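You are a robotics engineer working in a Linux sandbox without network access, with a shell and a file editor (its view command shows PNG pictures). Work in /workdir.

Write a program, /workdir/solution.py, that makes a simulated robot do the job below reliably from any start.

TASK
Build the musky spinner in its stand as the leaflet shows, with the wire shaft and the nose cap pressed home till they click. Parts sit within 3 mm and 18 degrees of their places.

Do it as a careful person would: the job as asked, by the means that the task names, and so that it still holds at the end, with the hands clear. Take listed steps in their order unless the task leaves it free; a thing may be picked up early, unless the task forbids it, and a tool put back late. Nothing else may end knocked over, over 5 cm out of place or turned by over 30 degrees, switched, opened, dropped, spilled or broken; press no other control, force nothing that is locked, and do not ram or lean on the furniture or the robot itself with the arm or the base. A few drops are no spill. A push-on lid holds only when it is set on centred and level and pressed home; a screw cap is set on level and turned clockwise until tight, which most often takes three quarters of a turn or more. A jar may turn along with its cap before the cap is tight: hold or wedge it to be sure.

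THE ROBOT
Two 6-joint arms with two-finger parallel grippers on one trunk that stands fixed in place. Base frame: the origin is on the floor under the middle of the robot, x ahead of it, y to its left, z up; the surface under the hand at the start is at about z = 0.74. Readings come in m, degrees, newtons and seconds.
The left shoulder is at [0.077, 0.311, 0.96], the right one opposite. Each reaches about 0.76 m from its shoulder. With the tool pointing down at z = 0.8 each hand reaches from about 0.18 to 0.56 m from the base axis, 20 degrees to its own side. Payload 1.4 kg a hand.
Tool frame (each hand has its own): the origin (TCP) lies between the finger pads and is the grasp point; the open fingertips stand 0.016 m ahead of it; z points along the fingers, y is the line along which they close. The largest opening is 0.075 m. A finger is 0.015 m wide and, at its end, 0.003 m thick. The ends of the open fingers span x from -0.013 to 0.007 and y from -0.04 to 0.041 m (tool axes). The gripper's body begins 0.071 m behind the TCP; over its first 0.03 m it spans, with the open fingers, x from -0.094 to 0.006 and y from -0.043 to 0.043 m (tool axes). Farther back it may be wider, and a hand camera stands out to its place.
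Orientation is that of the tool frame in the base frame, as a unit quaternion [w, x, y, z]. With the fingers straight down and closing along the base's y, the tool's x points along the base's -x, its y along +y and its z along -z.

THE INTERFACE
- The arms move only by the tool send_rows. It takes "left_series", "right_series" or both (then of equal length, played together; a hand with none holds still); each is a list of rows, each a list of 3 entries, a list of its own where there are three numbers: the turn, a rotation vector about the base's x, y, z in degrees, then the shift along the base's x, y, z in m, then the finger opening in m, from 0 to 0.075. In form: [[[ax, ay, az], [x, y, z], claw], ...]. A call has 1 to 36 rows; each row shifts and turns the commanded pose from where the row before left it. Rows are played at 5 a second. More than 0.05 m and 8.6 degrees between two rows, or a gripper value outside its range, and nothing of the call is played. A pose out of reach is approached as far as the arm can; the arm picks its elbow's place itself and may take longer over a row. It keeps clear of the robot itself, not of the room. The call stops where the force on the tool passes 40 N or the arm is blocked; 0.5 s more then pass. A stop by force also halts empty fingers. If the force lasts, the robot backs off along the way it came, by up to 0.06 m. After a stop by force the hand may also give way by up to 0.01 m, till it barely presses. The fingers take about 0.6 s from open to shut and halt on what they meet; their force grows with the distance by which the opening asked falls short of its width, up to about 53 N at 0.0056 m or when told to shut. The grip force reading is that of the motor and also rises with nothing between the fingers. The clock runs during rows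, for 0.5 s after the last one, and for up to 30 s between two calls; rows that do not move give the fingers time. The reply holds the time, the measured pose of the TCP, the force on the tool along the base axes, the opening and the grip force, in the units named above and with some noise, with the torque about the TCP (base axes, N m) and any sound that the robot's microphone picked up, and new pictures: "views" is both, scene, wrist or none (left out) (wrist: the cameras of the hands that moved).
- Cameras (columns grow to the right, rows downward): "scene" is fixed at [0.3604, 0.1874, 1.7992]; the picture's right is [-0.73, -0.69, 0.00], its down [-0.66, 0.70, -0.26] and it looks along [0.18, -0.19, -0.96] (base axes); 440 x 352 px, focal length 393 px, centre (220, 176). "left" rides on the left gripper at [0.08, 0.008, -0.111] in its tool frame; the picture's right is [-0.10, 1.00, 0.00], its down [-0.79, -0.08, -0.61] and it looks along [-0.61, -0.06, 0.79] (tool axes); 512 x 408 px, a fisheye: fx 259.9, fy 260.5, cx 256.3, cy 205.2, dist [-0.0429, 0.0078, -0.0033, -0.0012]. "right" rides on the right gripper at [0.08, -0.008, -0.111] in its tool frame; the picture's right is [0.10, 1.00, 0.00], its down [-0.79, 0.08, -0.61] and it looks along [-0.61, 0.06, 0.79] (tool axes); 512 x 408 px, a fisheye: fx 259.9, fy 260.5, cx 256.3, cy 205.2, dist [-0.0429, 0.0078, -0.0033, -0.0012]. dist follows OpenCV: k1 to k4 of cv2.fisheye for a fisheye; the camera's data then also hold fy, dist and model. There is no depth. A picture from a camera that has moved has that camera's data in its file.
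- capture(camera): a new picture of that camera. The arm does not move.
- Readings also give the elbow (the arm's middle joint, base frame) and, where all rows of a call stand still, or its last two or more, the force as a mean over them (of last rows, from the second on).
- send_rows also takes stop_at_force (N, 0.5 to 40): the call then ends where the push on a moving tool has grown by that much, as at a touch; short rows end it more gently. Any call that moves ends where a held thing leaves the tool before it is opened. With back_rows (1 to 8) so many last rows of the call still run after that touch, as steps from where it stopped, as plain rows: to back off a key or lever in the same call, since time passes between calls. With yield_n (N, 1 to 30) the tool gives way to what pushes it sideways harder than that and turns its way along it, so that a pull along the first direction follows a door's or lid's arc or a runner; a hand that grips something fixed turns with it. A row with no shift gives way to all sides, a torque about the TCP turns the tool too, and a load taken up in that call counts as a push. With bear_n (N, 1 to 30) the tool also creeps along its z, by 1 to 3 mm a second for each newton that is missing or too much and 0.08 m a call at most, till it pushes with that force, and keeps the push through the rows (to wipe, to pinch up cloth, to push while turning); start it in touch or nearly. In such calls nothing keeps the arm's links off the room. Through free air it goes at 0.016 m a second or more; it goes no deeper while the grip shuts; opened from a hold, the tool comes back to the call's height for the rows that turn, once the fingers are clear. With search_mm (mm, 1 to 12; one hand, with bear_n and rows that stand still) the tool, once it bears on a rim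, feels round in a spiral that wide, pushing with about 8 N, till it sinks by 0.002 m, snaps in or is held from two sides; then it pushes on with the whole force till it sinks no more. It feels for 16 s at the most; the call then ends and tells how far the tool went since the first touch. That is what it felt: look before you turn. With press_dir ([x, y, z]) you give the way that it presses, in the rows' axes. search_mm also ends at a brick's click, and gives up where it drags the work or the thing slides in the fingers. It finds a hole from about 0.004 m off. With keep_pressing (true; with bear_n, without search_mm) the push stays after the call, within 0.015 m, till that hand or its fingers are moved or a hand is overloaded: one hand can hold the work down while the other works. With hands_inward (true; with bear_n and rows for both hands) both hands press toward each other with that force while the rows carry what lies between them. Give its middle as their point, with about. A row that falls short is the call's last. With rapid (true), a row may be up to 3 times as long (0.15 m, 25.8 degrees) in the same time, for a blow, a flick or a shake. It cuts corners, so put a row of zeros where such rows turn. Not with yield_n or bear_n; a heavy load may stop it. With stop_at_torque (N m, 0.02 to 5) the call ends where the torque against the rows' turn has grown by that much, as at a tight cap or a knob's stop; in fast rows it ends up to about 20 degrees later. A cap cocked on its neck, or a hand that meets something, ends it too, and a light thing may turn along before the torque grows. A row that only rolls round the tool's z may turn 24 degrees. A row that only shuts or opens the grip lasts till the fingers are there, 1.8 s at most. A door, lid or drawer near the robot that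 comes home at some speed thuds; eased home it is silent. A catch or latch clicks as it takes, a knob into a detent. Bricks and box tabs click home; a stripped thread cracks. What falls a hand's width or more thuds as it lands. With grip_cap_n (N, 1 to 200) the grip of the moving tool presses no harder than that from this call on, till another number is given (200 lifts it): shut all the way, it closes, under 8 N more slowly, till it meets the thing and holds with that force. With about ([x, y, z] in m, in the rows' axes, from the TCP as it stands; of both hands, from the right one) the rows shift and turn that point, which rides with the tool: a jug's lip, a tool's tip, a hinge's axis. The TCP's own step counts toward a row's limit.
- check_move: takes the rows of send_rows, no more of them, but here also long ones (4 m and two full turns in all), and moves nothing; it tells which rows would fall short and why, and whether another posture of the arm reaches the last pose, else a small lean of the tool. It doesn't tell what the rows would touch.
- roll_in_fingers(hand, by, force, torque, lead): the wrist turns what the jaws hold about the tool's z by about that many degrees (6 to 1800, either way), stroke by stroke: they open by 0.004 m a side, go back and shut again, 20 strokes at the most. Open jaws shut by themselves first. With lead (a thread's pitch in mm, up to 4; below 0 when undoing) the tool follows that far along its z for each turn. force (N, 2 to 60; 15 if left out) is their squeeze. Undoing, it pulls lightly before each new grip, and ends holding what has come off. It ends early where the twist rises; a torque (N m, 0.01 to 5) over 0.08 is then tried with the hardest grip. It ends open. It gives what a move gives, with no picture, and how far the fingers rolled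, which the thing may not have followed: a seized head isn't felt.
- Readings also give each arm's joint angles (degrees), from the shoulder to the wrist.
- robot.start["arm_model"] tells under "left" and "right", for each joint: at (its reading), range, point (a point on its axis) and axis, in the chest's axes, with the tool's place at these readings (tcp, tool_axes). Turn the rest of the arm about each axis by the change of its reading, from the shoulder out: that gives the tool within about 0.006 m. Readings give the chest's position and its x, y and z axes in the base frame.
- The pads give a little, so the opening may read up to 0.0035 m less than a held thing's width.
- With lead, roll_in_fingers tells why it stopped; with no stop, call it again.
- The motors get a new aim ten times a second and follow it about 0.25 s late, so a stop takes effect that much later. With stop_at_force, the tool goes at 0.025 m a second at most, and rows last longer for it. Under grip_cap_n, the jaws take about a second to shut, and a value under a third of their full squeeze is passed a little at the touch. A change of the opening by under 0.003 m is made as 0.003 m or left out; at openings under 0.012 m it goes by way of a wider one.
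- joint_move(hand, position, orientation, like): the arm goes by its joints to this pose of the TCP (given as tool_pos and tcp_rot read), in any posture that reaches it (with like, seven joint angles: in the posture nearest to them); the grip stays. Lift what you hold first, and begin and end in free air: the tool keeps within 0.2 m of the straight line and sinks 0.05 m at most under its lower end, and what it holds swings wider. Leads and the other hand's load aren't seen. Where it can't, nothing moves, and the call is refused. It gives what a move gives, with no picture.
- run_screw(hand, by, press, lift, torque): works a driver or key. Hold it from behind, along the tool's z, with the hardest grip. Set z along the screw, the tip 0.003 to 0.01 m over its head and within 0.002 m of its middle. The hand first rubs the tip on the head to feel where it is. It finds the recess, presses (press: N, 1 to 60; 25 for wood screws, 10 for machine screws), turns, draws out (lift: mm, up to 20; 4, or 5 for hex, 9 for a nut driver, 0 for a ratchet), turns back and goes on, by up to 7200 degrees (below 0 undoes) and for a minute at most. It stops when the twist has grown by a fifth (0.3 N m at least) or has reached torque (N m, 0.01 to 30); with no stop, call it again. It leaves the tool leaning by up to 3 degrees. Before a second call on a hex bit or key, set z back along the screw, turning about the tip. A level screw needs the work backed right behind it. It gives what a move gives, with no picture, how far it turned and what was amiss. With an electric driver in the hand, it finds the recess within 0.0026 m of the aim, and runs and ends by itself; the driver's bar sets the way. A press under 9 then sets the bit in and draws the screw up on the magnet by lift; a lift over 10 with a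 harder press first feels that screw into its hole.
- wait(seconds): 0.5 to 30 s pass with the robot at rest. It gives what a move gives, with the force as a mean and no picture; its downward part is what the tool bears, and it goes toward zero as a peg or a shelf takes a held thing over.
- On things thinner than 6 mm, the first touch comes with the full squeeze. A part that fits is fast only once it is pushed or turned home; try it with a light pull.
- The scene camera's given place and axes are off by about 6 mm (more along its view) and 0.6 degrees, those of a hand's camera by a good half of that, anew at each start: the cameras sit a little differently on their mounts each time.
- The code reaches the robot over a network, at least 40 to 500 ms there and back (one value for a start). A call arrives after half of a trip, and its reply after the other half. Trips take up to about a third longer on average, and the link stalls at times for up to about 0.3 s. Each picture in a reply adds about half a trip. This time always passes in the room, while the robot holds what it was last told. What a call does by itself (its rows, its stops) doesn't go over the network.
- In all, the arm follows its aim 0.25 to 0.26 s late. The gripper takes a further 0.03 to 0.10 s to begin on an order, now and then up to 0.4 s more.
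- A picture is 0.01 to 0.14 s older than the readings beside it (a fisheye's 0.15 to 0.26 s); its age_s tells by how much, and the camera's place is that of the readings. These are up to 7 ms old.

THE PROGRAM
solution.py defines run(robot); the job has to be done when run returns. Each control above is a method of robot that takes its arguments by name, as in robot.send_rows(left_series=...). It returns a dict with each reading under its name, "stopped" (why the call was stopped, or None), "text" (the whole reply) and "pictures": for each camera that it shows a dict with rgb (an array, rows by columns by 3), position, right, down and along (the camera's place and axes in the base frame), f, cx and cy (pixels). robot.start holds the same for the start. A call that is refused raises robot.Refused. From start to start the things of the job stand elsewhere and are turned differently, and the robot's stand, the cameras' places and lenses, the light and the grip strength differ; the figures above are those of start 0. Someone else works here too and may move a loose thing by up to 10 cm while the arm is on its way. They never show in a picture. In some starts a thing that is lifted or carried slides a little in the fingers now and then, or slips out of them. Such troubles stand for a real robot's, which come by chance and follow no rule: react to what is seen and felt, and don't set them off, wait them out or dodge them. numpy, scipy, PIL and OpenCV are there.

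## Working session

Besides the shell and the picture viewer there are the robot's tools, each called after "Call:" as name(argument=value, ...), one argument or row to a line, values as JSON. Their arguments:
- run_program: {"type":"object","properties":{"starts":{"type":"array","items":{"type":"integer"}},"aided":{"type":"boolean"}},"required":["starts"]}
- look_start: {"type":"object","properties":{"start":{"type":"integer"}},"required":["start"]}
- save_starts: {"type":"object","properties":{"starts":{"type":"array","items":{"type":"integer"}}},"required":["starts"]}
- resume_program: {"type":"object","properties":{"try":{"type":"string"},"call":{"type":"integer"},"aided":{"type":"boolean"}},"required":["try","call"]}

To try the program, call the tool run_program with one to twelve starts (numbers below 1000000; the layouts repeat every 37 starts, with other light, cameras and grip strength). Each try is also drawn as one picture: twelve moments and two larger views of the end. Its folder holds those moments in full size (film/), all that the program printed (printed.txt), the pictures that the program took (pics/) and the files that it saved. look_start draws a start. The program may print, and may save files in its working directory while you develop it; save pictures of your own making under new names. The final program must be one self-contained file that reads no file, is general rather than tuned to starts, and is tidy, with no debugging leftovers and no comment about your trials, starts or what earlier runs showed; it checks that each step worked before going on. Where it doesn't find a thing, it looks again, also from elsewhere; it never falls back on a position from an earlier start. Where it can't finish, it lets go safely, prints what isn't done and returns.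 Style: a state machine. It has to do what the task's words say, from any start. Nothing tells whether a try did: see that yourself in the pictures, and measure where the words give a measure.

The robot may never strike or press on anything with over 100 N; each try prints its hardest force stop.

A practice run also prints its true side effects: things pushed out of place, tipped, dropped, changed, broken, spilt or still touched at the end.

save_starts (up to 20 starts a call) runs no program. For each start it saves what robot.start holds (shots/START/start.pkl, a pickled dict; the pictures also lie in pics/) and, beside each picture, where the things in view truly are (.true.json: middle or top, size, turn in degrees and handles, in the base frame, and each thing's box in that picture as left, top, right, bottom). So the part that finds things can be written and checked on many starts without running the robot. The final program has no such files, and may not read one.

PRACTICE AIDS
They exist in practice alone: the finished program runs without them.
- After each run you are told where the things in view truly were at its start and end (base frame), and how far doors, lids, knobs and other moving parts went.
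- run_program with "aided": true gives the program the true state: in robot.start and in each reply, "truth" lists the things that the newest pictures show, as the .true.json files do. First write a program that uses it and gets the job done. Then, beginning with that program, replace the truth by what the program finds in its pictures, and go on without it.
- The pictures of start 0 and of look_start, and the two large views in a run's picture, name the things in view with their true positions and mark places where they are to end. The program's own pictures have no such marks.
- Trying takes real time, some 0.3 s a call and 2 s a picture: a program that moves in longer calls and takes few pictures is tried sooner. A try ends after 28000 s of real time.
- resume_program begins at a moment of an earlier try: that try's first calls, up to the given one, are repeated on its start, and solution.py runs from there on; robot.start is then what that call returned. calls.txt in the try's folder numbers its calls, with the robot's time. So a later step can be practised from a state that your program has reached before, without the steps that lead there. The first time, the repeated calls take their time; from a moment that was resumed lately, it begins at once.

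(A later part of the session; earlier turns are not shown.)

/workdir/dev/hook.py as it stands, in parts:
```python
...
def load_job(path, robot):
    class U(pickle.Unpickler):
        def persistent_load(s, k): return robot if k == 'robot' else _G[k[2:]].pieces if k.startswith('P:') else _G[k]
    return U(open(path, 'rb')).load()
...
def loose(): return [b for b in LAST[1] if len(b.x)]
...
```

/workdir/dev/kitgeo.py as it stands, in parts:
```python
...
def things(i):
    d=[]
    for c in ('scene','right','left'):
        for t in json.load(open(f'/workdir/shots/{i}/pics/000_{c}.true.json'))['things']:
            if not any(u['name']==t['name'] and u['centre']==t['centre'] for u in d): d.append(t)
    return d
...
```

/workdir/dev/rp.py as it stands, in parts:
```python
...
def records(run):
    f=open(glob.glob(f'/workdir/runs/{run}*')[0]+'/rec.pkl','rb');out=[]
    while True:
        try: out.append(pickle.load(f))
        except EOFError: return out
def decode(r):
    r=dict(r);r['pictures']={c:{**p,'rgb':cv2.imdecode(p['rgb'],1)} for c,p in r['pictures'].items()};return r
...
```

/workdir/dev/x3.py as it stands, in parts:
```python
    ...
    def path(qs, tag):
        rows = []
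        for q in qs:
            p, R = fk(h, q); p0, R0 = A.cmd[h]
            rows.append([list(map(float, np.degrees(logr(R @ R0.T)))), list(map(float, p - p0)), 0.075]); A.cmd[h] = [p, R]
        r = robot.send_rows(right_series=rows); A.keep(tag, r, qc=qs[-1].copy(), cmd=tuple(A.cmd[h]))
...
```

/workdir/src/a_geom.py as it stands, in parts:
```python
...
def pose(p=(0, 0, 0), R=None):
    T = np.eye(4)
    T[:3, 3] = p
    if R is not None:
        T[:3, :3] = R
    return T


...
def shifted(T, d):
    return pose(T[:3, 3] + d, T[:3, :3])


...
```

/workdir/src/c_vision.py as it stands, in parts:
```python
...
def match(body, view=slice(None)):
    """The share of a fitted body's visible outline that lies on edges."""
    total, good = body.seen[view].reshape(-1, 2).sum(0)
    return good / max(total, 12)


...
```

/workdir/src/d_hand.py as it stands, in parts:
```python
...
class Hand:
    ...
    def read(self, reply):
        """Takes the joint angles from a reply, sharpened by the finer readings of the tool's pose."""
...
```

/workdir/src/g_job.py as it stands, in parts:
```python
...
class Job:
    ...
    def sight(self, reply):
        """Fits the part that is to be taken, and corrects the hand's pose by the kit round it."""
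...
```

```bash
cd /workdir && cat src/b_shapes.py && cat dev/ed.py && cat go.sh build.sh lg.sh && cat dev/hook.py
```

```text
# ---------------------------------------------------------------- shapes (sizes in mm)

class Piece:
    """A convex solid given by points on it, or a wire or an edge given by points along it.

    A piece without a colour only hides others. zone tells which points of its outline can be trusted."""

    def __init__(self, points, colour, kind='solid', zone=None):
        self.points = np.asarray(points, float) * MM
        self.colour, self.kind, self.zone = colour, kind, zone

    def skin(self):
        """Points a few millimetres apart all over the piece."""
        if self.kind != 'solid':
            return self.points
        step = np.clip(np.ptp(self.points, axis=0).max() / 8, 3 * MM, 12 * MM)
        cloud = []
        for a, b, c in self.points[ConvexHull(self.points).simplices]:
            n = int(2 * max(np.linalg.norm(b - a), np.linalg.norm(c - a), np.linalg.norm(c - b)) / step) + 1
            cloud += [a + (b - a) * i / n + (c - a) * j / n for i in range(n + 1) for j in range(n + 1 - i)]
        cloud = np.array(cloud)
        cloud = cloud[np.argsort(-np.linalg.norm(cloud - cloud.mean(0), axis=1))]
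        return cloud[np.unique(np.floor(cloud / step), axis=0, return_index=True)[1]]

    def faces(self):
        return np.unique(ConvexHull(self.points).equations.round(5), axis=0)

    def placed(self, T):
        return Piece(apply(T, self.points) / MM, self.colour, self.kind)

    def distance(self, X):
        """A lower bound of the distances of points from this solid."""
        return (self.faces[:, :3] @ X.T + self.faces[:, 3:]).max(0)

    def meets(self, eye, rays):
        """How far each ray from the eye goes before it meets this solid; infinite where it misses."""
        slope = rays @ self.faces[:, :3].T + 1e-12
        t = -(self.faces[:, :3] @ eye + self.faces[:, 3]) / slope
        enter, leave = np.where(slope < 0, t, 0).max(1), np.where(slope > 0, t, np.inf).min(1)
        return np.where(enter < leave, enter, np.inf)


def gap_to(solids, X):
    return min(solid.distance(X).min() for solid in solids)


def turned(profile, colour, at=(0, 0), sides=24):
    """A solid of revolution about z; the profile lists (radius, height)."""
    a = np.arange(sides) * 2 * math.pi / sides
    grow = 2 / (1 + math.cos(math.pi / sides))
    rings = [np.column_stack([at[0] + grow * r * np.cos(a), at[1] + grow * r * np.sin(a), np.full(sides, z)])
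             for r, z in profile]
    return Piece(np.vstack(rings), colour)


def box(x, y, z, colour):
    return Piece(list(itertools.product(x, y, z)), colour)


def near_tips(X):
    return X[:, 2] > -0.028


FINGER = [[(7, .2, 13.7), (-4.5, 0, 13.7), (7, 2.7, 13.7), (-4.4, 2.7, 13.7)],
          [(7.1, .3, -9.4), (-24.9, .6, -9.4), (6.4, 7.1, -9.4), (-24.7, 7.1, -9.4)],
          [(7.1, 2, -40), (-52.6, 2.8, -40), (7.5, 17.2, -40), (-52, 17.2, -40)],
          [(7.5, 1, -68), (-80, 1, -68), (7.5, 30, -68), (-80, 30, -68), (7.5, 28, -54), (-60, 28, -54)]]
FINGER_PIECES = [Piece(a + b, None) for a, b in zip(FINGER, FINGER[1:])]
PALM = box((-94, 8), (-46, 46), (-102, -63), None)
HAND_PIECES = [PALM, box((-78, -10), (-34, 34), (-145, -102), None), box((-10, 80), (-13, 13), (-126, -110), None)]
ROBOT = [box((-200, 160), (-170, 170), (500, 1030), None), box((-200, 170), (-400, 400), (500, 890), None),
         *(turned([(68, 890), (68, 1030)], None, (60, y), 12) for y in (300, -300))]
LIMB, WIDE = 56 * MM, 75 * MM
PAD = np.array([2.0, 0.0, 8.2]) * MM


def gripper(opening):
    """The fingers and the palm in the tool's frame."""
    pieces = [PALM]
    for side, (k, piece) in itertools.product((1, -1), enumerate(FINGER_PIECES)):
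        points = (piece.points + [0, opening / 2, 0]) * [1, side, 1] / MM
        pieces.append(Piece(points, 'black' if k < 2 else None, zone=near_tips))
    return pieces


def bead(colour):
    return [turned([(r, 6 + side * z) for r, z in ((3.8, 6), (5.6, 4), (6.5, 2), (6.8, 0)) for side in (1, -1)],
                   colour)]


def twin_spoon(length, width, colour):
    """A hub with its foot at the origin and two blades that hang from it in the xz plane."""
    pieces = [turned([(5.4, 0), (6, .6), (6, 15.4), (5.4, 16)], 'steel')]
    a, flare = np.arange(32)[:, None] * math.pi / 16, 34.2 * DEG
    for side in (1, -1):
        along = np.array([side * math.sin(flare), 0, -math.cos(flare)])
        normal = np.array([side * math.cos(flare), 0, math.sin(flare)])
        rim = np.cos(a) * along * length / 2 + np.sin(a) * [0, width / 2, 0]
        middle = np.array([side * 8.1, 0, 2.2]) + along * length / 2
        pieces.append(Piece(np.vstack([middle + rim, middle + .7 * rim + .8 * normal,
                                       middle + .7 * rim - .8 * normal]), colour))
    return pieces


def peg(place, radius, height):
    """A wooden peg with a pin on top."""
    return [turned([(radius, .6), (radius, height)], 'wood', place),
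            turned([(1, height), (1, height + 6.5)], None, place, sides=4)]


class Design:
    """What is known of a part before it is seen. Its origin is at its foot, z along its bore.

    pinch: the height at which it is gripped, and its width there. seat: its place in the kit, if it has one.
    rests: its tilts at rest, in degrees. leans: the angles between the fingers and its bore that suit it best."""

    def __init__(self, name, pieces, height, pinch, seat=None, rests=(0, 90), leans=(42, 50, 34, 58), weight=0.0):
        self.name, self.pieces, self.rests, self.weight = name, pieces, rests, weight
        self.height, self.pinch_height, self.width = height * MM, pinch[0] * MM, pinch[1] * MM
        self.seat = None if seat is None else np.array(seat) * MM
        self.leans = leans + tuple(a for a in (66, 74, 82, 90, 25, 100, 12, 110, 0) if a not in leans)
        self.bladed, self.tiny = 'spoon' in name, 'bead' in name
        self.colour = pieces[self.bladed].colour
        self.mark = np.vstack([piece.points for piece in pieces if piece.colour == self.colour])
        self.points = np.vstack([piece.points for piece in pieces])
        self.small = np.ptp(self.points, axis=0).max() < 30 * MM


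WIRE_LENGTH = 201 * MM
STAND = Design('stand', [turned([(11.8, 16), (11.8, 61.3), (11.1, 62)], 'brass'),
                         turned([(54.4, 0), (54.4, 15), (53.4, 16)], 'black', sides=48)], 62, (50, 24),
               rests=(0,), leans=(30, 20, 40, 48), weight=8.5)
SHAFT = Design('wire shaft', [turned([(7.6, 0), (7.6, 10.5), (6.6, 11.5)], 'red'),
                              turned([(3.4, -12), (3.4, 0)], 'steel'), turned([(3.4, -18.5), (3.4, -12)], None),
                              Piece([(0, 0, z) for z in np.linspace(14, WIRE_LENGTH / MM, 48)], 'steel', 'wire')],
               11.5, (9.5, 16), (90, 125, 24.5), rests=(88,), leans=(58, 62, 55))
SKIRT = Design('skirt', [turned([(14.5, 0), (16.6, 3), (15.4, 15), (12, 27), (7.6, 38)], 'orange'),
                         turned([(7, 38), (7, 47.3), (6.3, 48)], 'black')],
               48, (45.5, 14), rests=(0, 100), leans=(57, 50, 42, 34))
BULLET = Design('bullet weight', [turned([(7.2, 0), (7.8, 1), (7.8, 9), (7.3, 14), (6.2, 18), (4.3, 22)], 'purple')],
                22, (10.5, 16), (-90, 130, 14), leans=(57, 50, 42, 34))
BODY = Design('brass body', [turned([(4.1, 0), (5.6, 4), (6.7, 9), (7, 18), (6.6, 22), (4.9, 26)], 'brass')],
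              26, (15, 14), (-70, 200, 14))
FIRST_RED = Design('first red bead', bead('red'), 12, (6.5, 14), (-100, -130, 14), leans=(50, 42, 34))
SECOND_RED = Design('second red bead', bead('red'), 12, (6.5, 14), (-30, -200, 14))
GREEN = Design('green bead', bead('green'), 12, (6.5, 14), (-100, -200, 14))
WHITE = Design('white bead', bead('white'), 12, (6.5, 14), (-30, -130, 14))
LARGE_SPOON = Design('large twin spoon', twin_spoon(46.3, 32.4, 'brass'), 16, (12, 12), rests=(0, 110))
SMALL_SPOON = Design('small twin spoon', twin_spoon(34.1, 24.6, 'silver'), 16, (12, 12), rests=(104, 0))
NOSE = Design('nose cap', [turned([(6, 0), (6.7, .7), (6.9, 13.3), (4.2, 18.2)], 'black'),
                           turned([(3, 18.2), (4.5, 22), (2, 26)], None, sides=8)], 26, (10.5, 14), (-10, 140, 14))
PRESSED = (SHAFT, NOSE)
LEAFLET = [SHAFT, SKIRT, BULLET, FIRST_RED, BODY, GREEN, LARGE_SPOON, WHITE, SECOND_RED, SMALL_SPOON, NOSE]

# The kit's board gives the frame of the work: its top's middle is the origin, x leads away from the robot.
BOARD = np.array([170, 280]) * MM
TABLE = -9 * MM
RIM = np.array([(-169.8, -279.7, -.9), (169.2, -279.7, -.9), (169.2, 279.8, -.9), (-169.8, 279.8, -.9)]) * MM
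PEGS = sum((peg(d.seat[:2] / MM, 4.3, 14) for d in LEAFLET[2:] if d.seat is not None),
           peg((100, -100), 4.3, 34.5) + peg((90, -210), 4.3, 44) + peg((90, 220), 12, 7.5)
           + [box((73, 107), (108, 142), (0, 24.5), 'wood')])
LABEL = np.array([(-165.4, -80.3, .2), (-150.7, -80.3, .2), (-150.7, 80.3, .2), (-165.4, 80.3, .2)]) * MM
FIELD = np.array([(-185, -292, -9), (225, -292, -9), (225, 292, -9), (-185, 292, -9)]) * MM
# Room left for what stands beside and behind the board.
KEEP_OUT = [box((-200, 200), (297, 700), (-20, 75), None), box((-200, 200), (325, 700), (-20, 130), None),
            box((-160, 160), (-700, -298), (-20, 56), None), box((240, 600), (-400, 400), (-20, 300), None)]


def ground(X):
    """The height of the board or the table under points."""
    return np.where((np.abs(np.asarray(X)[..., :2]) < BOARD).all(-1), 0.0, TABLE)


def board_edges(eye):
    """The edges of the board's label, and those of the board that show against the table from there."""
    def sides(corners):
        return list(zip(corners, np.roll(corners, -1, 0)))

    rim = [(a, b) for a, b in sides(RIM) if (eye - a) @ cross(b - a, UP) < 0]
    return [Piece(np.linspace(a, b, 22)[1:-1] / MM, 'board', 'edge') for a, b in rim + sides(LABEL)]
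def sub(f,a,b,n=1):
    f=f if '/' in f else __import__('glob').glob('/workdir/src/%s_*.py'%f)[0]
    s=open(f).read(); assert s.count(a)>=1,(f,a); open(f,'w').write(s.replace(a,b) if n==0 else s.replace(a,b,n))
def between(f,a,b,new):
    f=f if '/' in f else __import__('glob').glob('/workdir/src/%s_*.py'%f)[0]
    s=open(f).read(); i=s.index(a); j=len(s) if b is None else s.index(b,i+1); open(f,'w').write(s[:i]+new+s[j:])
#!/bin/bash
# go.sh run call state [stop-expression]: build a resuming solution
echo "RESUME=('$1',$2,'$3')" > /tmp/resume.py
[ -n "$4" ] && echo "STOP=lambda job,state: $4" >> /tmp/resume.py
./build.sh dev/hook.py /tmp/resume.py
#!/bin/bash
# usage: build.sh [extra files]  -> solution.py
cd /workdir; cat src/[a-y]_*.py "$@" > solution.py; python -m py_compile solution.py
#!/bin/bash
# lg.sh run : compact log
cut -c1-${2:-190} /workdir/runs/$1*/log.txt | sed 's/  */ /g' | grep -v '^ *[~^]*$'


# ======================= development hooks (not part of the final program)
import pickle, time, os, sys, traceback, glob, io
np.set_printoptions(precision=2, suppress=True, linewidth=170)
U6 = np.array([1e3, 1e3, 1e3, 57.3, 57.3, 57.3])
_LOG = open('log.txt', 'w') if os.path.basename(os.getcwd())[:3].isdigit() else sys.stdout
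def LOG(*a): print(*a, file=_LOG, flush=True)
class Recorder:
    def __init__(s, robot, n=0):
        s._r = robot; s.start = robot.start; s.Refused = robot.Refused; s.n = n; s.t = robot.start['time']
        s.f = open('rec.pkl', 'wb'); s._put('start', {}, robot.start)
    def _put(s, name, kw, r):
        r2 = dict(r); r2['n'] = s.n; r2['pictures'] = {c: {**p, 'rgb': cv2.imencode('.png', p['rgb'])[1]} for c, p in (r.get('pictures') or {}).items()}
        pickle.dump((name, kw, r2), s.f); s.f.flush(); s.t = r.get('time', s.t); s.last = r
    def __getattr__(s, name):
        f = getattr(s._r, name)
        def call(**kw):
            r = f(**kw); s.n += 1; s._put(name, kw, r)
            for l in r.get('text', '').split('\n'):
                if not l.startswith(('time', 'left_', 'right_', 'chest', 'taken', 'stops so far')) and 'joints allow' not in l and l.strip() and 'picture' not in l: LOG('   [%d] TEXT' % s.n, l.replace('hand out of reach, approached as far as the arm can', 'SHORT')[:170])
            return r
        return call
_G = globals()
_NAMED = {id(v): k for k, v in list(_G.items()) if isinstance(v, (Design, type)) and getattr(v, '__module__', None) == Design.__module__ or k in ('PEGS',)}
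for _d in [STAND] + LEAFLET: _NAMED[id(_d.pieces)] = 'P:' + _NAMED[id(_d)]
class _Pick(pickle.Pickler):
    def persistent_id(s, o):
        if isinstance(o, Recorder) or type(o).__name__ == 'Replay': return 'robot'
        return _NAMED.get(id(o))
def save_job(job, state, path):
    views, job.bench.views = job.bench.views, []
    with open(path, 'wb') as f: _Pick(f).dump((job, state))
    job.bench.views = views
def load_job(path, robot):
    class U(pickle.Unpickler):
        def persistent_load(s, k): return robot if k == 'robot' else _G[k[2:]].pieces if k.startswith('P:') else _G[k]
    return U(open(path, 'rb')).load()
def draw(view,bodies,centre=None,half=50,s=4,gain=1.6,reach=1.5):
    c=view.centre if centre is None else (view.project(centre) if len(centre)==3 else np.array(centre))
    hx,hy=(half,half) if np.isscalar(half) else half
    x0,y0=int(c[0]-hx),int(c[1]-hy)
    M=np.array([[s,0,-(x0-.5)*s-.5],[0,s,-(y0-.5)*s-.5]],float)
    im=cv2.warpAffine((np.clip(view.image*gain/255,0,1)**.8*255).astype(np.uint8),M,(int(2*hx*s),int(2*hy*s)),flags=cv2.INTER_CUBIC)
    if bodies is not None:
      for o in outlines(view,bodies):
        off,cl=find_edges(view,o,reach)
        for u,d,k in zip(o.uv[o.usable],off,cl):
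            p=(M@np.r_[u,1]*16).astype(int);cv2.circle(im,tuple(map(int,p)),14 if s>2 else 9,(0,255,0) if k>.4 and abs(d)<.7 else (255,0,0) if k>.4 else (0,120,255),-1,cv2.LINE_AA,4)
    return np.ascontiguousarray(im[::-1,::-1])
_fit = fit; LAST = []; REC = [None]; STATE = ['']
def fit(views, bodies, *a):
    _fit(views, bodies, *a); LAST[:] = [views, bodies]
def snap(tag, centre, half=50, s=3):
    try:
        views, bodies = LAST; os.makedirs('fits', exist_ok=True)
        if views: cv2.imwrite('fits/%03d_%s.png' % (REC[0].n, tag), np.hstack([draw(v, bodies, centre, half, s) for v in views])[..., ::-1])
    except Exception as e: LOG('snap failed', repr(e))
def wrap_method(cls, name, after):
    if not hasattr(cls, name): return
    f = getattr(cls, name)
    def g(self, *a, **k):
        try: return f(self, *a, **k)
        finally:
            try: after(self, *a, **k)
            except Exception as e: LOG('hook', name, 'failed', repr(e))
    g.__name__ = name; setattr(cls, name, g)
def loose(): return [b for b in LAST[1] if len(b.x)]
def ms(b): return '/'.join('%.2f(%d)' % (match(b, i), b.seen[i, 0]) for i in range(len(b.seen)))
def _observe(j, *a):
    part, col = j.seen, j.col; T = inverse(j.stand.T) @ j.hand.T @ j.hand.held.T; v = OBS[0]
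    LOG('   [%d] obs foot' % REC[0].n, T[:3, 3] * 1e3, 'tilt %.1f' % (j.offset()[2] / DEG), 'part', ms(part), (difference(part.T, part.prior) * U6)[:3], 'col', ms(col), (apply(col.T, UP * T[2, 3]) - apply(col.prior, UP * T[2, 3])) * 1e3,
        'w %.0f %.0fdeg' % (np.linalg.norm(v[1].p - part.p) * 1e3, angle_between(v[1].p - part.p, v[0].p - part.p) / DEG) if a[0][0] > 5 else '')
    LAST[:] = [v, [OBS[1][0], col, part]]; snap('observe', j.hand.pads - UP * (.015 if not j.part.bladed else .02), (42, 50))
wrap_method(Job, 'observe', _observe)
OBS = [None, None]
_fh = Job.fit_held
def fit_held(j, views, others):
    OBS[:] = views, others; before = j.hand.held.T.copy()
    try: _fh(j, views, others)
    finally:
        b = j.seen; d = difference(j.hand.held.T, before) * U6
        if len(views) == 1:
            LOG('   [%d] held' % REC[0].n, ms(b), d, 'opening %.1f' % (j.hand.opening * 1e3)); LAST[:] = [views, [b]]; snap('held', j.hand.pads, 60)
        elif np.abs(d[:3]).max() > 1.5 or np.abs(d[3:]).max() > 3: LOG('   SLID', d)
Job.fit_held = fit_held
def _check(j):
    b = j.seen[0]; LOG('   [%d] check' % REC[0].n, ms(b), getattr(j, 'off', np.zeros(6)) * U6, 'yaw %.0f' % (yaw_of(b.T[:3, 0]) / DEG)); snap('check', b.p, 60)
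wrap_method(Job, 'check', _check)
def _inspect(j):
    for (d, _), b, o in zip(j.built, j.seen, j.offs): LOG('   inspect', d.name, ms(b), None if o is None else o * U6)
    snap('inspect', j.stand.p + UP * .17, (60, 140), 2)
wrap_method(Job, 'inspect', _inspect)
def _measure(b, design, *a): x = loose()[0]; LOG('   [%d] measure' % REC[0].n, design.name, ms(x), x.p * 1e3, 'tilt %.0f' % (angle_between(x.T[:3, 2], UP) / DEG), difference(x.T, x.prior) * U6); snap('measure', middle_of(design, x.T), 55)
wrap_method(Bench, 'measure', _measure)
_search = Bench.search
def search(b, design, views, *a):
    q, x = _search(b, design, views, *a)
    LOG('   [%d] search' % REC[0].n, design.name, '%.2f' % q, len(views), *((middle_of(design, x.T) * 1e3, 'tilt %.0f' % (angle_between(x.T[:3, 2], UP) / DEG)) if x else ()))
    if x: LAST[:] = [b.best_views(views, x.p, 3), [x]]; snap('search_' + design.name.split()[0], middle_of(design, x.T), 40)
    return q, x
Bench.search = search
def _register(b, view, *a, **k):
    if STATE[0] in ('fetch',) and loose():
        x = loose()[0]; LOG('   [%d] register' % REC[0].n, int(view.matched), (difference(view.T, view.tool @ view.hand.mount) * U6)[:3], 'part', ms(x), (difference(x.T, x.prior) * U6)[:3]); snap('pick', x.p, 70)
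wrap_method(Bench, 'register', _register)
def _glide(h, T, *a, **k):
    if VERBOSE: LOG('      [%d] glide miss' % REC[0].n, (apply(h.T, PAD) - apply(T, PAD)) * 1e3, np.degrees(difference(h.T, T)[3:]), 'F', h.force)
wrap_method(Hand, 'glide', _glide)
wrap_method(Job, 'is_on', lambda j, d: LOG('   [%d] is_on' % REC[0].n, 'offset', np.array(j.offset()[:2]) * 1e3, 'tug %.1f' % (getattr(j, 'tugged', 0) * 1e3)))
wrap_method(Hand, 'stir', lambda h, r: LOG('   [%d] STIR' % REC[0].n, r, apply(h.T, PAD) * 1e3))
def _rows(h, *a, **k):
    if STATE[0] == 'press': LOG('      [%d] press' % REC[0].n, apply(h.T, PAD) * 1e3, 'F', h.force, 'lag', np.degrees(h.aim - h.q), 'op %.1f' % (h.opening * 1e3))
wrap_method(Hand, 'play_rows', _rows)
_advance = Job.advance
def advance(job, state):
    R = REC[0]; STATE[0] = state.__name__; g = getattr(job, 'grasp', None)
    LOG('[%d] t=%.0f cpu=%.0f %s %s' % (R.n, R.t, time.process_time(), state.__name__, job.part.name if job.part else ''),
        '%s lean %.0f cost %.1f q %s' % (g.hand.name + (' SHIFT' if job.target is not None else ''), angle_between(g.held[:3, 2], -UP) / DEG, g.cost, np.degrees(g.q).round()) if state.__name__ == 'fetch' else '')
    for k in ('seen', 'col'): job.__dict__.pop(k, None)
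    if isinstance(R, Recorder): os.makedirs('states', exist_ok=True); save_job(job, state.__name__, 'states/%03d_%s.pkl' % (R.n, state.__name__))
    if STOP and STOP(job, state): return None
    n = len(job.setbacks); nxt = _advance(job, state)
    if len(job.setbacks) > n: LOG('   [%d] TROUBLE' % R.n, job.setbacks[-1])
    return nxt
Job.advance = advance
RESUME = None; STOP = None; VERBOSE = False
def run(robot):
    R = REC[0] = Recorder(robot)
    try:
        if RESUME:
            path = sorted(glob.glob('/workdir/runs/%s*/states/%03d_%s*.pkl' % RESUME))[0]; R.n = RESUME[1]
            job, name = load_job(path, R); state = getattr(job, name)
            while state: state = job.advance(state)
        else: Job(R).run()
    except Exception as e: LOG(''.join(l for l in traceback.format_exception(e) if ', in g\n' not in l)[-900:]); print(repr(e))
def _old(h, d):
    if 'frame' not in d: d['frame'] = pose(-d['origin'])
    h.__dict__.update(d)
Hand.__setstate__ = _old
```

```bash
cd /workdir && ./lg.sh 033_start68 170 | grep -v TEXT | tail -70
```

```text
 [597] TROUBLE the small twin spoon is not where it was
[597] t=1448 cpu=232 recover small twin spoon 
[597] t=1448 cpu=232 find small twin spoon 
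 [601] search small twin spoon 0.69 2 [73.03 27.53 11.95] tilt 104
 [605] search small twin spoon 0.56 4 [73.04 27.53 11.97] tilt 104
[605] t=1471 cpu=249 arrange small twin spoon 
[605] t=1471 cpu=249 choose small twin spoon 
 [610] search small twin spoon 0.59 2 [72.52 28.09 13.11] tilt 107
 [610] measure small twin spoon 0.65(116)/0.53(116) [79.87 36.81 9.69] tilt 107 [-0.26 0.29 1.12 2.27 -0.79 -1.13]
[610] t=1504 cpu=252 fetch small twin spoon left lean 82 cost 5.3 q [ 3. 65. 54. 72. 71. 54.]
 [613] register 124 [ 0.37 0.11 -0.6 ] part 0.29(116) [-0.22 0.06 -0.03]
 [613] register 125 [ 0.45 0.27 -0.53] part 0.34(116) [-0.22 0.04 -0.05]
 [613] TROUBLE the small twin spoon is not where it was
[613] t=1515 cpu=252 recover small twin spoon 
[613] t=1515 cpu=252 reorient small twin spoon 
[621] t=1532 cpu=258 find small twin spoon 
 [625] search small twin spoon 0.55 2 [223.77 -80.32 15.61] tilt 110
 [630] search small twin spoon 0.55 4 [73.23 27.92 11.02] tilt 104
[630] t=1566 cpu=276 arrange small twin spoon 
[630] t=1566 cpu=276 choose small twin spoon 
 [634] search small twin spoon 0.50 2 [73.04 28.14 13.19] tilt 106
 [634] measure small twin spoon 0.33(118)/0.68(113) [80.36 36.92 9.87] tilt 106 [-0.25 -0.29 -0.54 -3.82 0.65 0.28]
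[634] t=1586 cpu=279 fetch small twin spoon left lean 82 cost 6.3 q [ 3. 65. 54. 72. 71. 53.]
 [637] register 118 [ 0.56 -0.02 -0.78] part 0.35(116) [-0.11 0.11 0.01]
 [637] register 118 [ 0.61 0.15 -0.76] part 0.34(116) [-0.2 0.06 0. ]
 [637] TROUBLE the small twin spoon is not where it was
[637] t=1598 cpu=279 recover small twin spoon 
[637] t=1598 cpu=279 find small twin spoon 
 [641] search small twin spoon 0.54 2 [223.95 -80.59 15.65] tilt 104
 [647] search small twin spoon 0.55 4 [72.77 27.53 11.44] tilt 104
[647] t=1636 cpu=301 arrange small twin spoon 
[647] t=1636 cpu=301 choose small twin spoon 
 [651] search small twin spoon 0.54 2 [72.42 27.74 13.01] tilt 107
 [651] measure small twin spoon 0.54(116)/0.54(114) [79.82 36.39 9.52] tilt 107 [ 0.03 0.96 1.1 0.99 0.02 -0.26]
[651] t=1660 cpu=305 fetch small twin spoon left lean 82 cost 7.3 q [ 3. 66. 52. 73. 71. 53.]
 [654] register 122 [ 0.43 -0.05 -0.78] part 0.35(116) [-0.17 0.1 0.02]
 [654] register 119 [ 0.32 0.55 -0.85] part 0.43(115) [-0.42 -0.21 -0.08]
 [657] register 105 [ 0.09 -0.39 0.09] part 0.21(133) [-0.04 -0.04 0.02]
 [657] register 108 [-0.14 0.23 0.14] part 0.30(132) [-0.34 -0.56 -0.23]
 [658] TROUBLE the small twin spoon is not where it was
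[658] t=1681 cpu=306 recover small twin spoon 
[658] t=1681 cpu=306 reorient small twin spoon 
[666] t=1698 cpu=314 find small twin spoon 
 [670] search small twin spoon 0.51 2 [228.3 -85.8 11.82] tilt 105
 [674] search small twin spoon 0.52 4 [72.98 27.56 11.49] tilt 104
[674] t=1731 cpu=337 arrange small twin spoon 
[674] t=1731 cpu=337 choose small twin spoon 
 [678] search small twin spoon 0.57 2 [72.54 28.05 13.01] tilt 106
 [678] measure small twin spoon 0.43(116)/0.71(113) [79.88 36.79 9.65] tilt 106 [-0.23 0.07 0.64 -0.23 0.96 -1.26]
[678] t=1756 cpu=340 fetch small twin spoon left lean 82 cost 8.3 q [ 3. 65. 54. 72. 71. 53.]
 [681] register 119 [ 0.89 -0.08 -0.49] part 0.36(116) [-0.17 -0.09 -0.02]
 [681] register 117 [ 0.72 0.19 -0.51] part 0.40(116) [-0.3 -0.06 -0.06]
 [685] register 108 [-0.09 0.23 -0.11] part 0.34(132) [-0.18 -0.37 -0.17]
 [685] register 106 [-0.31 0.55 -0.16] part 0.37(132) [-0.23 -0.41 -0.18]
 [686] TROUBLE the small twin spoon is not where it was
[686] t=1776 cpu=341 recover small twin spoon 
[686] t=1776 cpu=341 find small twin spoon 
 [690] search small twin spoon 0.56 2 [226.3 -83.77 13.14] tilt 104
 [694] search small twin spoon 0.55 4 [72.49 27.75 11.08] tilt 102
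[694] t=1806 cpu=362 arrange small twin spoon 
[694] t=1806 cpu=362 choose small twin spoon 
 [698] search small twin spoon 0.56 2 [72.41 28.27 13.91] tilt 106
 [698] measure small twin spoon 0.67(116)/0.46(116) [79.74 37.06 10.63] tilt 106 [-0.1 0.15 1.17 -0.14 -0.16 -1.62]
[698] t=1828 cpu=365 fetch small twin spoon left lean 82 cost 9.3 q [ 3. 65. 54. 72. 71. 53.]
 [701] register 112 [ 0.46 -0.07 -0.74] part 0.32(116) [-0.14 -0.09 0.02]
 [701] register 112 [ 0.46 -0.07 -0.74] part 0.32(116) [-0.14 -0.09 0.02]
 [701] TROUBLE the small twin spoon is not where it was
[701] t=1840 cpu=366 give_up small twin spoon 
[701] t=1840 cpu=366 finish small twin spoon 
[705] t=1848 cpu=366 report small twin spoon 
```

```bash
cd /workdir && cat dev/q7.py dev/rp.py && cat src/c_vision.py
```

```text
from rp import *
import rp
rp.LOG=lambda *a:None
rows=[]
for run in sys.argv[1:]:
    old={int(m[0]):(int(m[1]),float(m[2])) for m in re.findall(r'\[(\d+)\] register (\d+) .*? part ([\d.]+)',open(f'/workdir/runs/{run}/log.txt').read())}
    L={r['n']:(a,k,r) for a,k,r in records(run)}
    for f in sorted(glob.glob(f'/workdir/runs/{run}/states/*_fetch.pkl')):
        n=int(os.path.basename(f)[:3]);job,name=load_job(f,None);m=min([k for k in old if k>n],default=None)
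        if m is None or m>n+8: continue
        h=job.hand=job.grasp.hand;h.drift=pose()
        for k in range(n+1,m+1):
            if h.name+'_series' in L[k][1]: h.read(L[k][2])
        job.bench.pegs=Body(PEGS,pose())
        if h.name not in L[m][2]['pictures']: continue
        try: x=job.sight(decode(L[m][2]));q=match(x)
        except Trouble: q=0;x=loose()[0]
        rows.append((q-old[m][1],run,m,job.part.name,old[m],round(q,2),(apply(h.drift,x.p)-x.p)*1e3))
rows.sort(key=first)
print(len(rows),'mean gain %.3f'%np.mean([r[0] for r in rows]))
for r in rows[:5]+rows[-4:]: print(*r[1:])
print('low',[(r[1][4:],r[2],r[3][:5],float(r[5])) for r in rows if r[5]<.5])
"""offline replay: from rp import *; job,state,R=at('022',100,'align')"""
import sys,glob,pickle,os
exec(compile(''.join(open(f).read() for f in sorted(glob.glob('/workdir/src/[a-y]_*.py')))+open('/workdir/dev/hook.py').read(),'sol','exec'))
def records(run):
    f=open(glob.glob(f'/workdir/runs/{run}*')[0]+'/rec.pkl','rb');out=[]
    while True:
        try: out.append(pickle.load(f))
        except EOFError: return out
def decode(r):
    r=dict(r);r['pictures']={c:{**p,'rgb':cv2.imdecode(p['rgb'],1)} for c,p in r['pictures'].items()};return r
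class Replay:
    class Refused(Exception): pass
    def __init__(s,run,n=0):
        L=records(run);s.start=decode(L[0][2]);s.L={r.get('n',i+1):(a,k,r) for i,(a,k,r) in enumerate(L[1:])};s.n=n;s.t=0
    def __getattr__(s,name):
        if name.startswith('_'): raise AttributeError(name)
        def call(**kw):
            if name=='check_move' and s.L[s.n+1][0]!=name: return {'text':''}
            s.n+=1;assert s.L[s.n][0]==name,(s.n,name,s.L[s.n][0]);return decode(s.L[s.n][2])
        return call
def at(run,n,state=''):
    R=REC[0]=Replay(run,n);job,name=load_job(sorted(glob.glob(f'/workdir/runs/{run}*/states/{n:03d}_{state}*.pkl'))[0],R);STATE[0]=name
    return job,getattr(job,name),R
def snap(*a,**k): pass
def sheet(ims,cols=3,out='/tmp/p.png'):
    h=max(i.shape[0] for i in ims);w=max(i.shape[1] for i in ims);W=np.zeros((h*-(-len(ims)//cols),w*min(cols,len(ims)),3),np.uint8)
    for k,i in enumerate(ims): W[k//cols*h:k//cols*h+i.shape[0],k%cols*w:k%cols*w+i.shape[1]]=i
    cv2.imwrite(out,W[...,::-1])
def survey_of(run,upto=32):
    L=records(run);R=REC[0]=Replay(run);b=Bench(R);H={h.name:h for h in b.hands};views=[]
    for k,(name,kw,r) in enumerate(L[1:upto+1]):
        r=decode(r)
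        if name in ('check_move','wait'): continue
        if name=='capture':
            h=H[kw['camera']];h.robot=type('C',(),{'capture':lambda s,camera:r})();h.find_mount();h.robot=R
        else:
            h=H['left' if 'left_series' in kw else 'right'];h.read(r)
            if r['pictures']: views.append(h.view(r))
    b.views=views[:12];b.find_board();b.refine_arms((6,4,3,2,1.5));b.refine_arms((3,2,1.5));b.views=views;b.refine_arms((3,2,1.5));return b


# ---------------------------------------------------------------- fitting shapes to pictures

class Frame:
    """A pose that a fit may change. spread: how far, as shifts and turns in the given axes."""

    def __init__(self, T, spread=(0,) * 6, axes=None):
        self.T = np.array(T, float)
        self.loosen(spread, axes)

    def loosen(self, spread, axes=None):
        self.prior = self.T.copy()
        basis = np.kron(np.eye(2), np.eye(3) if axes is None else axes) * np.asarray(spread, float)
        self.basis = basis[:, np.asarray(spread) > 0]
        self.x = np.zeros(self.basis.shape[1])
        self.information = np.eye(len(self.x))
        return self

    def step(self, dx):
        self.x = self.x + dx
        self.T = nudged(self.prior, self.basis @ self.x)

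    @property
    def p(self):
        return self.T[:3, 3]


class Body(Frame):
    """A rigid thing made of convex pieces."""

    def __init__(self, pieces, T, spread=(0,) * 6, axes=None, weight=1.0):
        super().__init__(T, spread, axes)
        self.pieces, self.weight = pieces, weight


class View(Frame):
    """A fisheye picture and the pose of its camera."""

    def __init__(self, picture, T, spread=(0,) * 6):
        super().__init__(T, spread)
        self.focal = np.array([picture['f'], picture.get('fy', picture['f'])], float)
        self.centre = np.array([picture['cx'], picture['cy']], float)
        self.lens = picture['dist']
        rgb = np.asarray(picture['rgb'], np.float32)
        rgb = rgb * (100 / np.percentile(rgb[::4, ::4].mean(2), 75))
        self.image = cv2.GaussianBlur(rgb, (0, 0), 0.6)
        self.height, self.width = rgb.shape[:2]
        step = np.linalg.norm(self.image[40:-40:3, 92:-90:3] - self.image[40:-40:3, 90:-92:3], axis=2)
        self.grain = max(1.0, float(np.median(step)))
        self.own = []
        self.tensor = None

    def bend(self, angle):
        a, k = np.minimum(angle, 1.3) ** 2, self.lens
        return 1 + a * (k[0] + a * (k[1] + a * (k[2] + a * k[3])))

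    def pixels(self, Y):
        """Pixels of points given in the camera's frame."""
        r = np.hypot(Y[..., 0], Y[..., 1]) + 1e-12
        angle = np.arctan2(r, Y[..., 2])
        return Y[..., :2] * (angle * self.bend(angle) / r)[..., None] * self.focal + self.centre

    def project(self, X):
        return self.pixels((np.asarray(X, float) - self.p) @ self.T[:3, :3])

    def trace(self, corners):
        """The whole pixels along a closed figure with these corners."""
        X = np.vstack([np.linspace(a, b, 25) for a, b in zip(corners, np.roll(corners, -1, 0))])
        return np.round(self.project(X)).astype(np.int32)

    def directions(self, uv):
        """Directions of pixels in the camera's frame."""
        x = (np.asarray(uv, float) - self.centre) / self.focal
        r = np.hypot(x[..., 0], x[..., 1]) + 1e-12
        angle = r
        for _ in range(6):
            angle = r / self.bend(angle)
        return np.concatenate([x * (np.sin(angle) / r)[..., None], np.cos(angle)[..., None]], -1)

    def rays(self, uv):
        return self.directions(uv) @ self.T[:3, :3].T

    def inside(self, uv, margin=3):
        d = uv - self.centre
        return ((uv[..., 0] > margin) & (uv[..., 0] < self.width - 1 - margin)
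                & (uv[..., 1] > margin) & (uv[..., 1] < self.height - 1 - margin)
                & (np.hypot(d[..., 0], d[..., 1]) < 0.96 * self.focal[0] - margin))

    def sample(self, uv, image=None):
        image = self.image if image is None else image
        grid = np.asarray(uv, np.float32)
        flat = grid.reshape(-1, grid.shape[-2], 2)
        out = cv2.remap(image, flat, None, cv2.INTER_LINEAR, borderMode=cv2.BORDER_REPLICATE)
        return out.reshape(grid.shape[:-1] + image.shape[2:])

    def own_outlines(self):
        found = [Outline(self, body, piece, 8.0) for body in self.own for piece in body.pieces]
        return [o for o in found if len(o.X)]

    def edge_support(self, uv, normal):
        """From 0 to 1: how clearly the picture has an edge with that normal at these pixels."""
        if self.tensor is None:
            gx, gy = (cv2.Sobel(self.image, cv2.CV_32F, i, 1 - i, scale=0.25) for i in (1, 0))
            self.tensor = np.dstack([(gx * gx).sum(2), (gx * gy).sum(2), (gy * gy).sum(2)])
        J = self.sample(uv, self.tensor)
        nx, ny = normal[..., 0], normal[..., 1]
        across = J[..., 0] * nx * nx + 2 * J[..., 1] * nx * ny + J[..., 2] * ny * ny
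        strength = np.sqrt(np.maximum(0, across - 2 * (J[..., 0] + J[..., 2] - across)))
        return strength / (strength + 5 * self.grain)


class Outline:
    """Points along the silhouette of one piece in one view."""

    def __init__(self, view, body, piece, spacing):
        self.body, self.piece = body, piece
        M = inverse(view.T) @ body.T
        Y = apply(M, piece.points)
        middle = Y.mean(0)
        self.X = np.zeros((0, 3))
        if Y[:, 2].max() < 0.01:
            return
        if piece.kind == 'solid':
            along = unit(middle)
            side = unit(cross(along, [0.3, 1.0, 0.1]))
            flat = Y @ np.array([side, cross(along, side)]).T / np.maximum(Y @ along, 1e-3)[:, None]
            order = cv2.convexHull(flat.astype(np.float32), returnPoints=False)[:, 0]
            order = np.append(order, order[0])
        else:
            order = np.arange(len(Y))
        corners, rays = piece.points[order], unit(Y[order])
        length = np.append(0, np.cumsum(np.linalg.norm(np.diff(rays, axis=0), axis=1))) * view.focal[0]
        count = int(np.clip(length[-1] / spacing, 6, 120))
        s = (np.arange(2 * count + 1) / (2 * count)) * length[-1]
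        X = np.column_stack([np.interp(s, length, corners[:, i]) for i in range(3)])
        Y = apply(M, X)
        uv = view.pixels(Y)
        tangent = unit(uv[2::2] - uv[:-2:2])
        self.polygon, self.X, self.uv = uv.astype(np.float32), X[1::2], uv[1::2]
        self.low, self.high = uv.min(0), uv.max(0)
        self.depth, self.camera = np.linalg.norm(Y[1::2], axis=1), inverse(M)
        self.normal = np.column_stack([tangent[:, 1], -tangent[:, 0]])
        self.usable = view.inside(self.uv) & (piece.kind == 'solid' or Y[1::2, 2] > 0.01)
        if piece.zone is not None:
            self.usable &= piece.zone(self.X)

    def meets(self, rays):
        """How far rays, given in the camera's frame, go before they meet the piece."""
        return self.piece.meets(self.camera[:3, 3], rays @ self.camera[:3, :3].T)


def outlines(view, bodies, spacing=2.5):
    """The silhouettes of the bodies, with the hidden stretches marked as not usable."""
    found = [Outline(view, body, piece, spacing) for body in bodies + view.own for piece in body.pieces]
    found = [o for o in found if len(o.X) and view.inside(o.uv, -30).any()]
    solids = [o for o in found if o.piece.kind == 'solid']
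    low, high = np.array([o.low for o in solids]) - 4, np.array([o.high for o in solids]) + 4
    for o in found:
        o.usable &= o.body.weight > 0 and o.piece.colour is not None
        if not solids or not o.usable.any():
            continue
        gap = (3.5 if o.piece.kind == 'wire' else 1.6) * o.normal
        rays = view.directions(np.stack([o.uv + gap, o.uv - gap])).reshape(-1, 3)
        for k in np.flatnonzero(((low < o.high) & (high > o.low)).all(1)):
            if solids[k] is not o:
                outside, inside = solids[k].meets(rays).reshape(2, -1)
                if solids[k].piece.colour == o.piece.colour:
                    o.usable &= np.isinf(outside)
                o.usable &= np.minimum(outside, inside) > o.depth - 1 * MM
    return [o for o in found if o.usable.any()]


def ridge_profile(profile):
    """How much each sample differs from both its neighbours 3 pixels away (samples every half pixel)."""
    before, after = profile[:, 6:-6] - profile[:, :-12], profile[:, 6:-6] - profile[:, 12:]
    return np.maximum(0, np.linalg.norm(before + after, axis=2) - np.linalg.norm(before - after, axis=2)) / 2


def find_edges(view, o, reach):
    """For each usable point of an outline: the offset of the nearest clear edge, and its strength."""
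    uv, normal = o.uv[o.usable], o.normal[o.usable]
    pad = 3.0 if o.piece.kind == 'wire' else 0.75
    s = np.arange(-reach - 0.5 - pad, reach + 0.51 + pad, 0.5)
    points = uv[:, None] + normal[:, None] * s[:, None]
    along = 0.7 * normal[:, None, ::-1] * [1, -1]
    profile = (view.sample(points + along) + view.sample(points - along)) / 2
    if o.piece.kind == 'wire':
        strength, s = ridge_profile(profile), s[6:-6]
    else:
        strength, s = np.linalg.norm(profile[:, 3:] - profile[:, :-3], axis=2), s[:-3] + 0.75
    a, b, c = strength[:, :-2], strength[:, 1:-1], strength[:, 2:]
    score = ((b >= a) & (b > c)) * b / (b + 6 * view.grain) * np.exp(-0.5 * (s[1:-1] / (0.8 * reach)) ** 2)
    rows, best = np.arange(len(uv)), score.argmax(1)
    a, b, c = a[rows, best], b[rows, best], c[rows, best]
    offset = s[1:-1][best] + 0.25 * (a - c) / np.minimum(a - 2 * b + c, -1e-6)
    clear = (score[rows, best] > 0) * np.clip(b / view.grain / 2.5 - 0.6, 0, 1)
    return np.clip(offset, -reach - 1, reach + 1), clear


def fit(views, bodies, reaches=(5, 3, 2, 1.5)):
    """Moves the loose views and bodies till the silhouettes lie on the pictures' edges.

    Sets body.seen: for each view, the numbers of outline points that are in sight and that match."""
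    frames = [f for f in views + bodies + [b for v in views for b in v.own] if len(f.x)]
    ends = np.cumsum([0] + [len(f.x) for f in frames])
    slot = {id(f): slice(a, b) for f, a, b in zip(frames, ends, ends[1:])}
    for reach in reaches:
        planes = []
        for view in views:
            for o in outlines(view, bodies):
                offset, clear = find_edges(view, o, reach)
                normal = o.normal[o.usable]
                uv = o.uv[o.usable] + normal * offset[:, None]
                plane = unit(cross(view.directions(uv), view.directions(uv + normal[:, ::-1] * [1, -1])))
                planes.append((view, o.body, o.X[o.usable], plane, clear))
        scale = max(0.45, 0.3 * reach)
        for _ in range(3):
            H = np.eye(ends[-1])
            g = np.concatenate([f.x for f in frames] + [[]])
            for body in bodies + [b for v in views for b in v.own]:
                body.seen = np.zeros((len(views), 2))
            for view, body, X, plane, clear in planes:
                W = apply(body.T, X)
                arm = W - view.p
                slope = plane @ view.T[:3, :3].T * (view.focal[0] / np.linalg.norm(arm, axis=1))[:, None]
                miss = (slope * arm).sum(1)
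                body.seen[views.index(view)] += len(X), (clear * (np.abs(miss) < 1)).sum()
                weight = body.weight * clear / (1 + (miss / scale) ** 2) ** 2 / (2 * scale) ** 2
                J = np.zeros((len(X), ends[-1]))
                if len(body.x):
                    J[:, slot[id(body)]] = np.hstack([slope, cross(W - body.p, slope)]) @ body.basis
                if len(view.x):
                    J[:, slot[id(view)]] = -np.hstack([slope, cross(arm, slope)]) @ view.basis
                H += J.T @ (J * weight[:, None])
                g += J.T @ (weight * miss)
            if not frames:
                return
            dx = -np.linalg.solve(H, g)
            for f in frames:
                f.step(dx[slot[id(f)]])
    covariance = np.linalg.inv(H)
    for f in frames:
        f.information = np.linalg.inv(covariance[slot[id(f)], slot[id(f)]])


def match(body, view=slice(None)):
    """The share of a fitted body's visible outline that lies on edges."""
    total, good = body.seen[view].reshape(-1, 2).sum(0)
    return good / max(total, 12)


def best_shift(view, bodies, reach, others=()):
    """The picture shift, up to the reach in pixels, that best lays the bodies' outlines on edges."""
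    found = [o for o in outlines(view, list(bodies) + list(others), 3.5) if o.body in bodies
             and o.piece.kind != 'wire']
    if not found:
        return np.zeros(2), 0.0
    uv = np.vstack([o.uv[o.usable] for o in found])
    normal = np.vstack([o.normal[o.usable] for o in found])
    steps = np.arange(-round(reach), round(reach) + 1)
    shifts = np.array(list(itertools.product(steps, steps)), float)
    score = view.edge_support(uv + shifts[:, None], normal).mean(1)
    best = np.argmax(score * (1 - 0.15 * (shifts ** 2).sum(1) / reach ** 2))
    return shifts[best], float(score[best])


def slide(view, frame, bodies, point, reach, others=()):
    """Coarse fit: moves the frame, a body or the view, so that the bodies round the point meet the picture."""
    shift, score = best_shift(view, bodies, reach, others)
    ray = view.rays(view.project(point) + shift)
    across = np.eye(3) - np.outer(ray, ray)
    J = across @ np.hstack([np.eye(3), cross(np.eye(3), point - frame.p).T]) @ frame.basis
    wanted = across @ (point - view.p)
    frame.step(np.linalg.lstsq(J, wanted if frame is view else -wanted, rcond=1e-3)[0])
    return score


def sweep(views, bodies, offsets, others=()):
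    """For each offset of the bodies: how well their outlines lie on the edges of the views."""
    total, count = np.zeros(len(offsets)), np.full(len(offsets), 15.0)
    for view in views:
        found = [o for o in outlines(view, bodies + list(others), 4.0) if o.body in bodies]
        if found:
            uv = view.project(np.vstack([apply(o.body.T, o.X[o.usable]) for o in found]) + offsets[:, None])
            seen = view.inside(uv)
            total += (view.edge_support(uv, np.vstack([o.normal[o.usable] for o in found])) * seen).sum(1)
            count += seen.sum(1)
    return total / count


def support(view, body, others):
    """From 0 to 1: how well the visible outline of a body lies on the edges of a view."""
    found = [o for o in outlines(view, [body] + others, 1.5) if o.body is body]
    edges = [view.edge_support(o.uv[o.usable], o.normal[o.usable]) for o in found]
    return sum(e.sum() for e in edges) / (8 + sum(len(e) for e in edges))


def grid(reach, step):
    """Level offsets out to the reach."""
    s = np.arange(-round(reach / step), round(reach / step) + 1) * step
    return np.array([(x, y, 0.0) for x in s for y in s if math.hypot(x, y) <= reach + 1e-9])


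class EdgeMap:
    """For the pixels round a point of a view, and eight directions: how well an edge near them supports an outline."""
    HALF = 110

    def __init__(self, view, point):
        self.view, self.corner = view, np.round(view.project(point)) - self.HALF
        uv = np.dstack(np.meshgrid(*[np.arange(2 * self.HALF + 1.0)] * 2)) + self.corner
        self.blind = (~view.inside(uv)).astype(np.uint8)
        for o in view.own_outlines():
            cv2.fillPoly(self.blind, [np.round(o.polygon - self.corner).astype(np.int32)], 1)
        self.blind = cv2.dilate(self.blind, np.ones((7, 7))) > 0
        self.sharp = [view.edge_support(uv, np.array([-math.sin(a), math.cos(a)])) for a in np.arange(8) * math.pi / 8]
        self.spread = None

    def widen(self, width):
        """Lets the edges count out to about this many pixels."""
        disc = cv2.getStructuringElement(cv2.MORPH_ELLIPSE, (2 * (width // 2) + 1,) * 2)
        maps = [np.sqrt(cv2.GaussianBlur(cv2.dilate(m, disc), (0, 0), 0.5 * width + 0.1)) for m in self.sharp]
        self.spread = np.where(self.blind, np.mean(maps) + 0.1, maps)

    def score(self, loops):
        """The mean support of closed curves, whose points run along the last axis but one."""
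        uv = self.view.project(loops) - self.corner
        along = np.roll(uv, 1, -2) - np.roll(uv, -1, -2)
        direction = np.round(np.arctan2(along[..., 1], along[..., 0]) * 8 / math.pi).astype(int) % 8
        u, v = np.moveaxis(np.clip(uv + 0.5, 0, 2 * self.HALF).astype(int), -1, 0)
        return self.spread[direction, v, u].mean(-1)
```

```bash
cd /workdir/dev && cat > q23.py <<'E'
from rp import *
import rp
rp.LOG=lambda *a:None
rng=np.random.default_rng(1)
rows=[]
for run in sys.argv[1:]:
    old={int(m[0]):(int(m[1]),float(m[2])) for m in re.findall(r'\[(\d+)\] register (\d+) .*? part ([\d.]+)',open(f'/workdir/runs/{run}/log.txt').read())}
    L={r['n']:(a,k,r) for a,k,r in records(run)}
    for f in sorted(glob.glob(f'/workdir/runs/{run}/states/*_fetch.pkl')):
        n=int(os.path.basename(f)[:3]);m=min([k for k in old if k>n],default=None)
        if m is None or m>n+8: continue
        out=[]
        for d in (0,.012,.03):
            job,name=load_job(f,None)
            h=job.hand=job.grasp.hand;h.drift=pose()
            for k in range(n+1,m+1):
                if h.name+'_series' in L[k][1]: h.read(L[k][2])
            if h.name not in L[m][2]['pictures']: break
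            b=job.bench.things[job.part]; a=rng.uniform(0,6.3); b.T=shifted(b.T,d*np.array([np.cos(a),np.sin(a),0]))
            best=[0]
            _m=match
            try: x=job.sight(decode(L[m][2]))
            except Trouble: x=loose()[0]
            out.append(match(x))
        if out: rows.append((job.part.name,out))
import collections
by=collections.defaultdict(list)
for n,o in rows: by[n].append(o)
for n,o in by.items():
    o=np.array(o); print('%-18s n=%d true min %.2f p10 %.2f med %.2f | 12mm med %.2f max %.2f | 30mm med %.2f max %.2f'%(n,len(o),o[:,0].min(),np.percentile(o[:,0],10),np.median(o[:,0]),np.median(o[:,1]),o[:,1].max(),np.median(o[:,2]),o[:,2].max()))
E
(timeout 550 python q23.py 033_start68 033_start76 033_start73 033_start65 033_start71 > /tmp/a.txt 2>&1 & timeout 550 python q23.py 033_start18 033_start19 033_start23 033_start24 033_start27 033_start33 > /tmp/b.txt 2>&1; wait); cat /tmp/a.txt; echo; cat /tmp/b.txt
```

```text
Traceback (most recent call last):
  File "/workdir/dev/q23.py", line 17, in <module>
    if h.name+'_series' in L[k][1]: h.read(L[k][2])
                                    ~~~~~~^^^^^^^^^
  File "sol", line 726, in read
KeyError: 'right_tcp_rot'

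Traceback (most recent call last):
  File "/workdir/dev/q23.py", line 17, in <module>
    if h.name+'_series' in L[k][1]: h.read(L[k][2])
                                    ~~~~~~^^^^^^^^^
  File "sol", line 726, in read
KeyError: 'right_tcp_rot'
```

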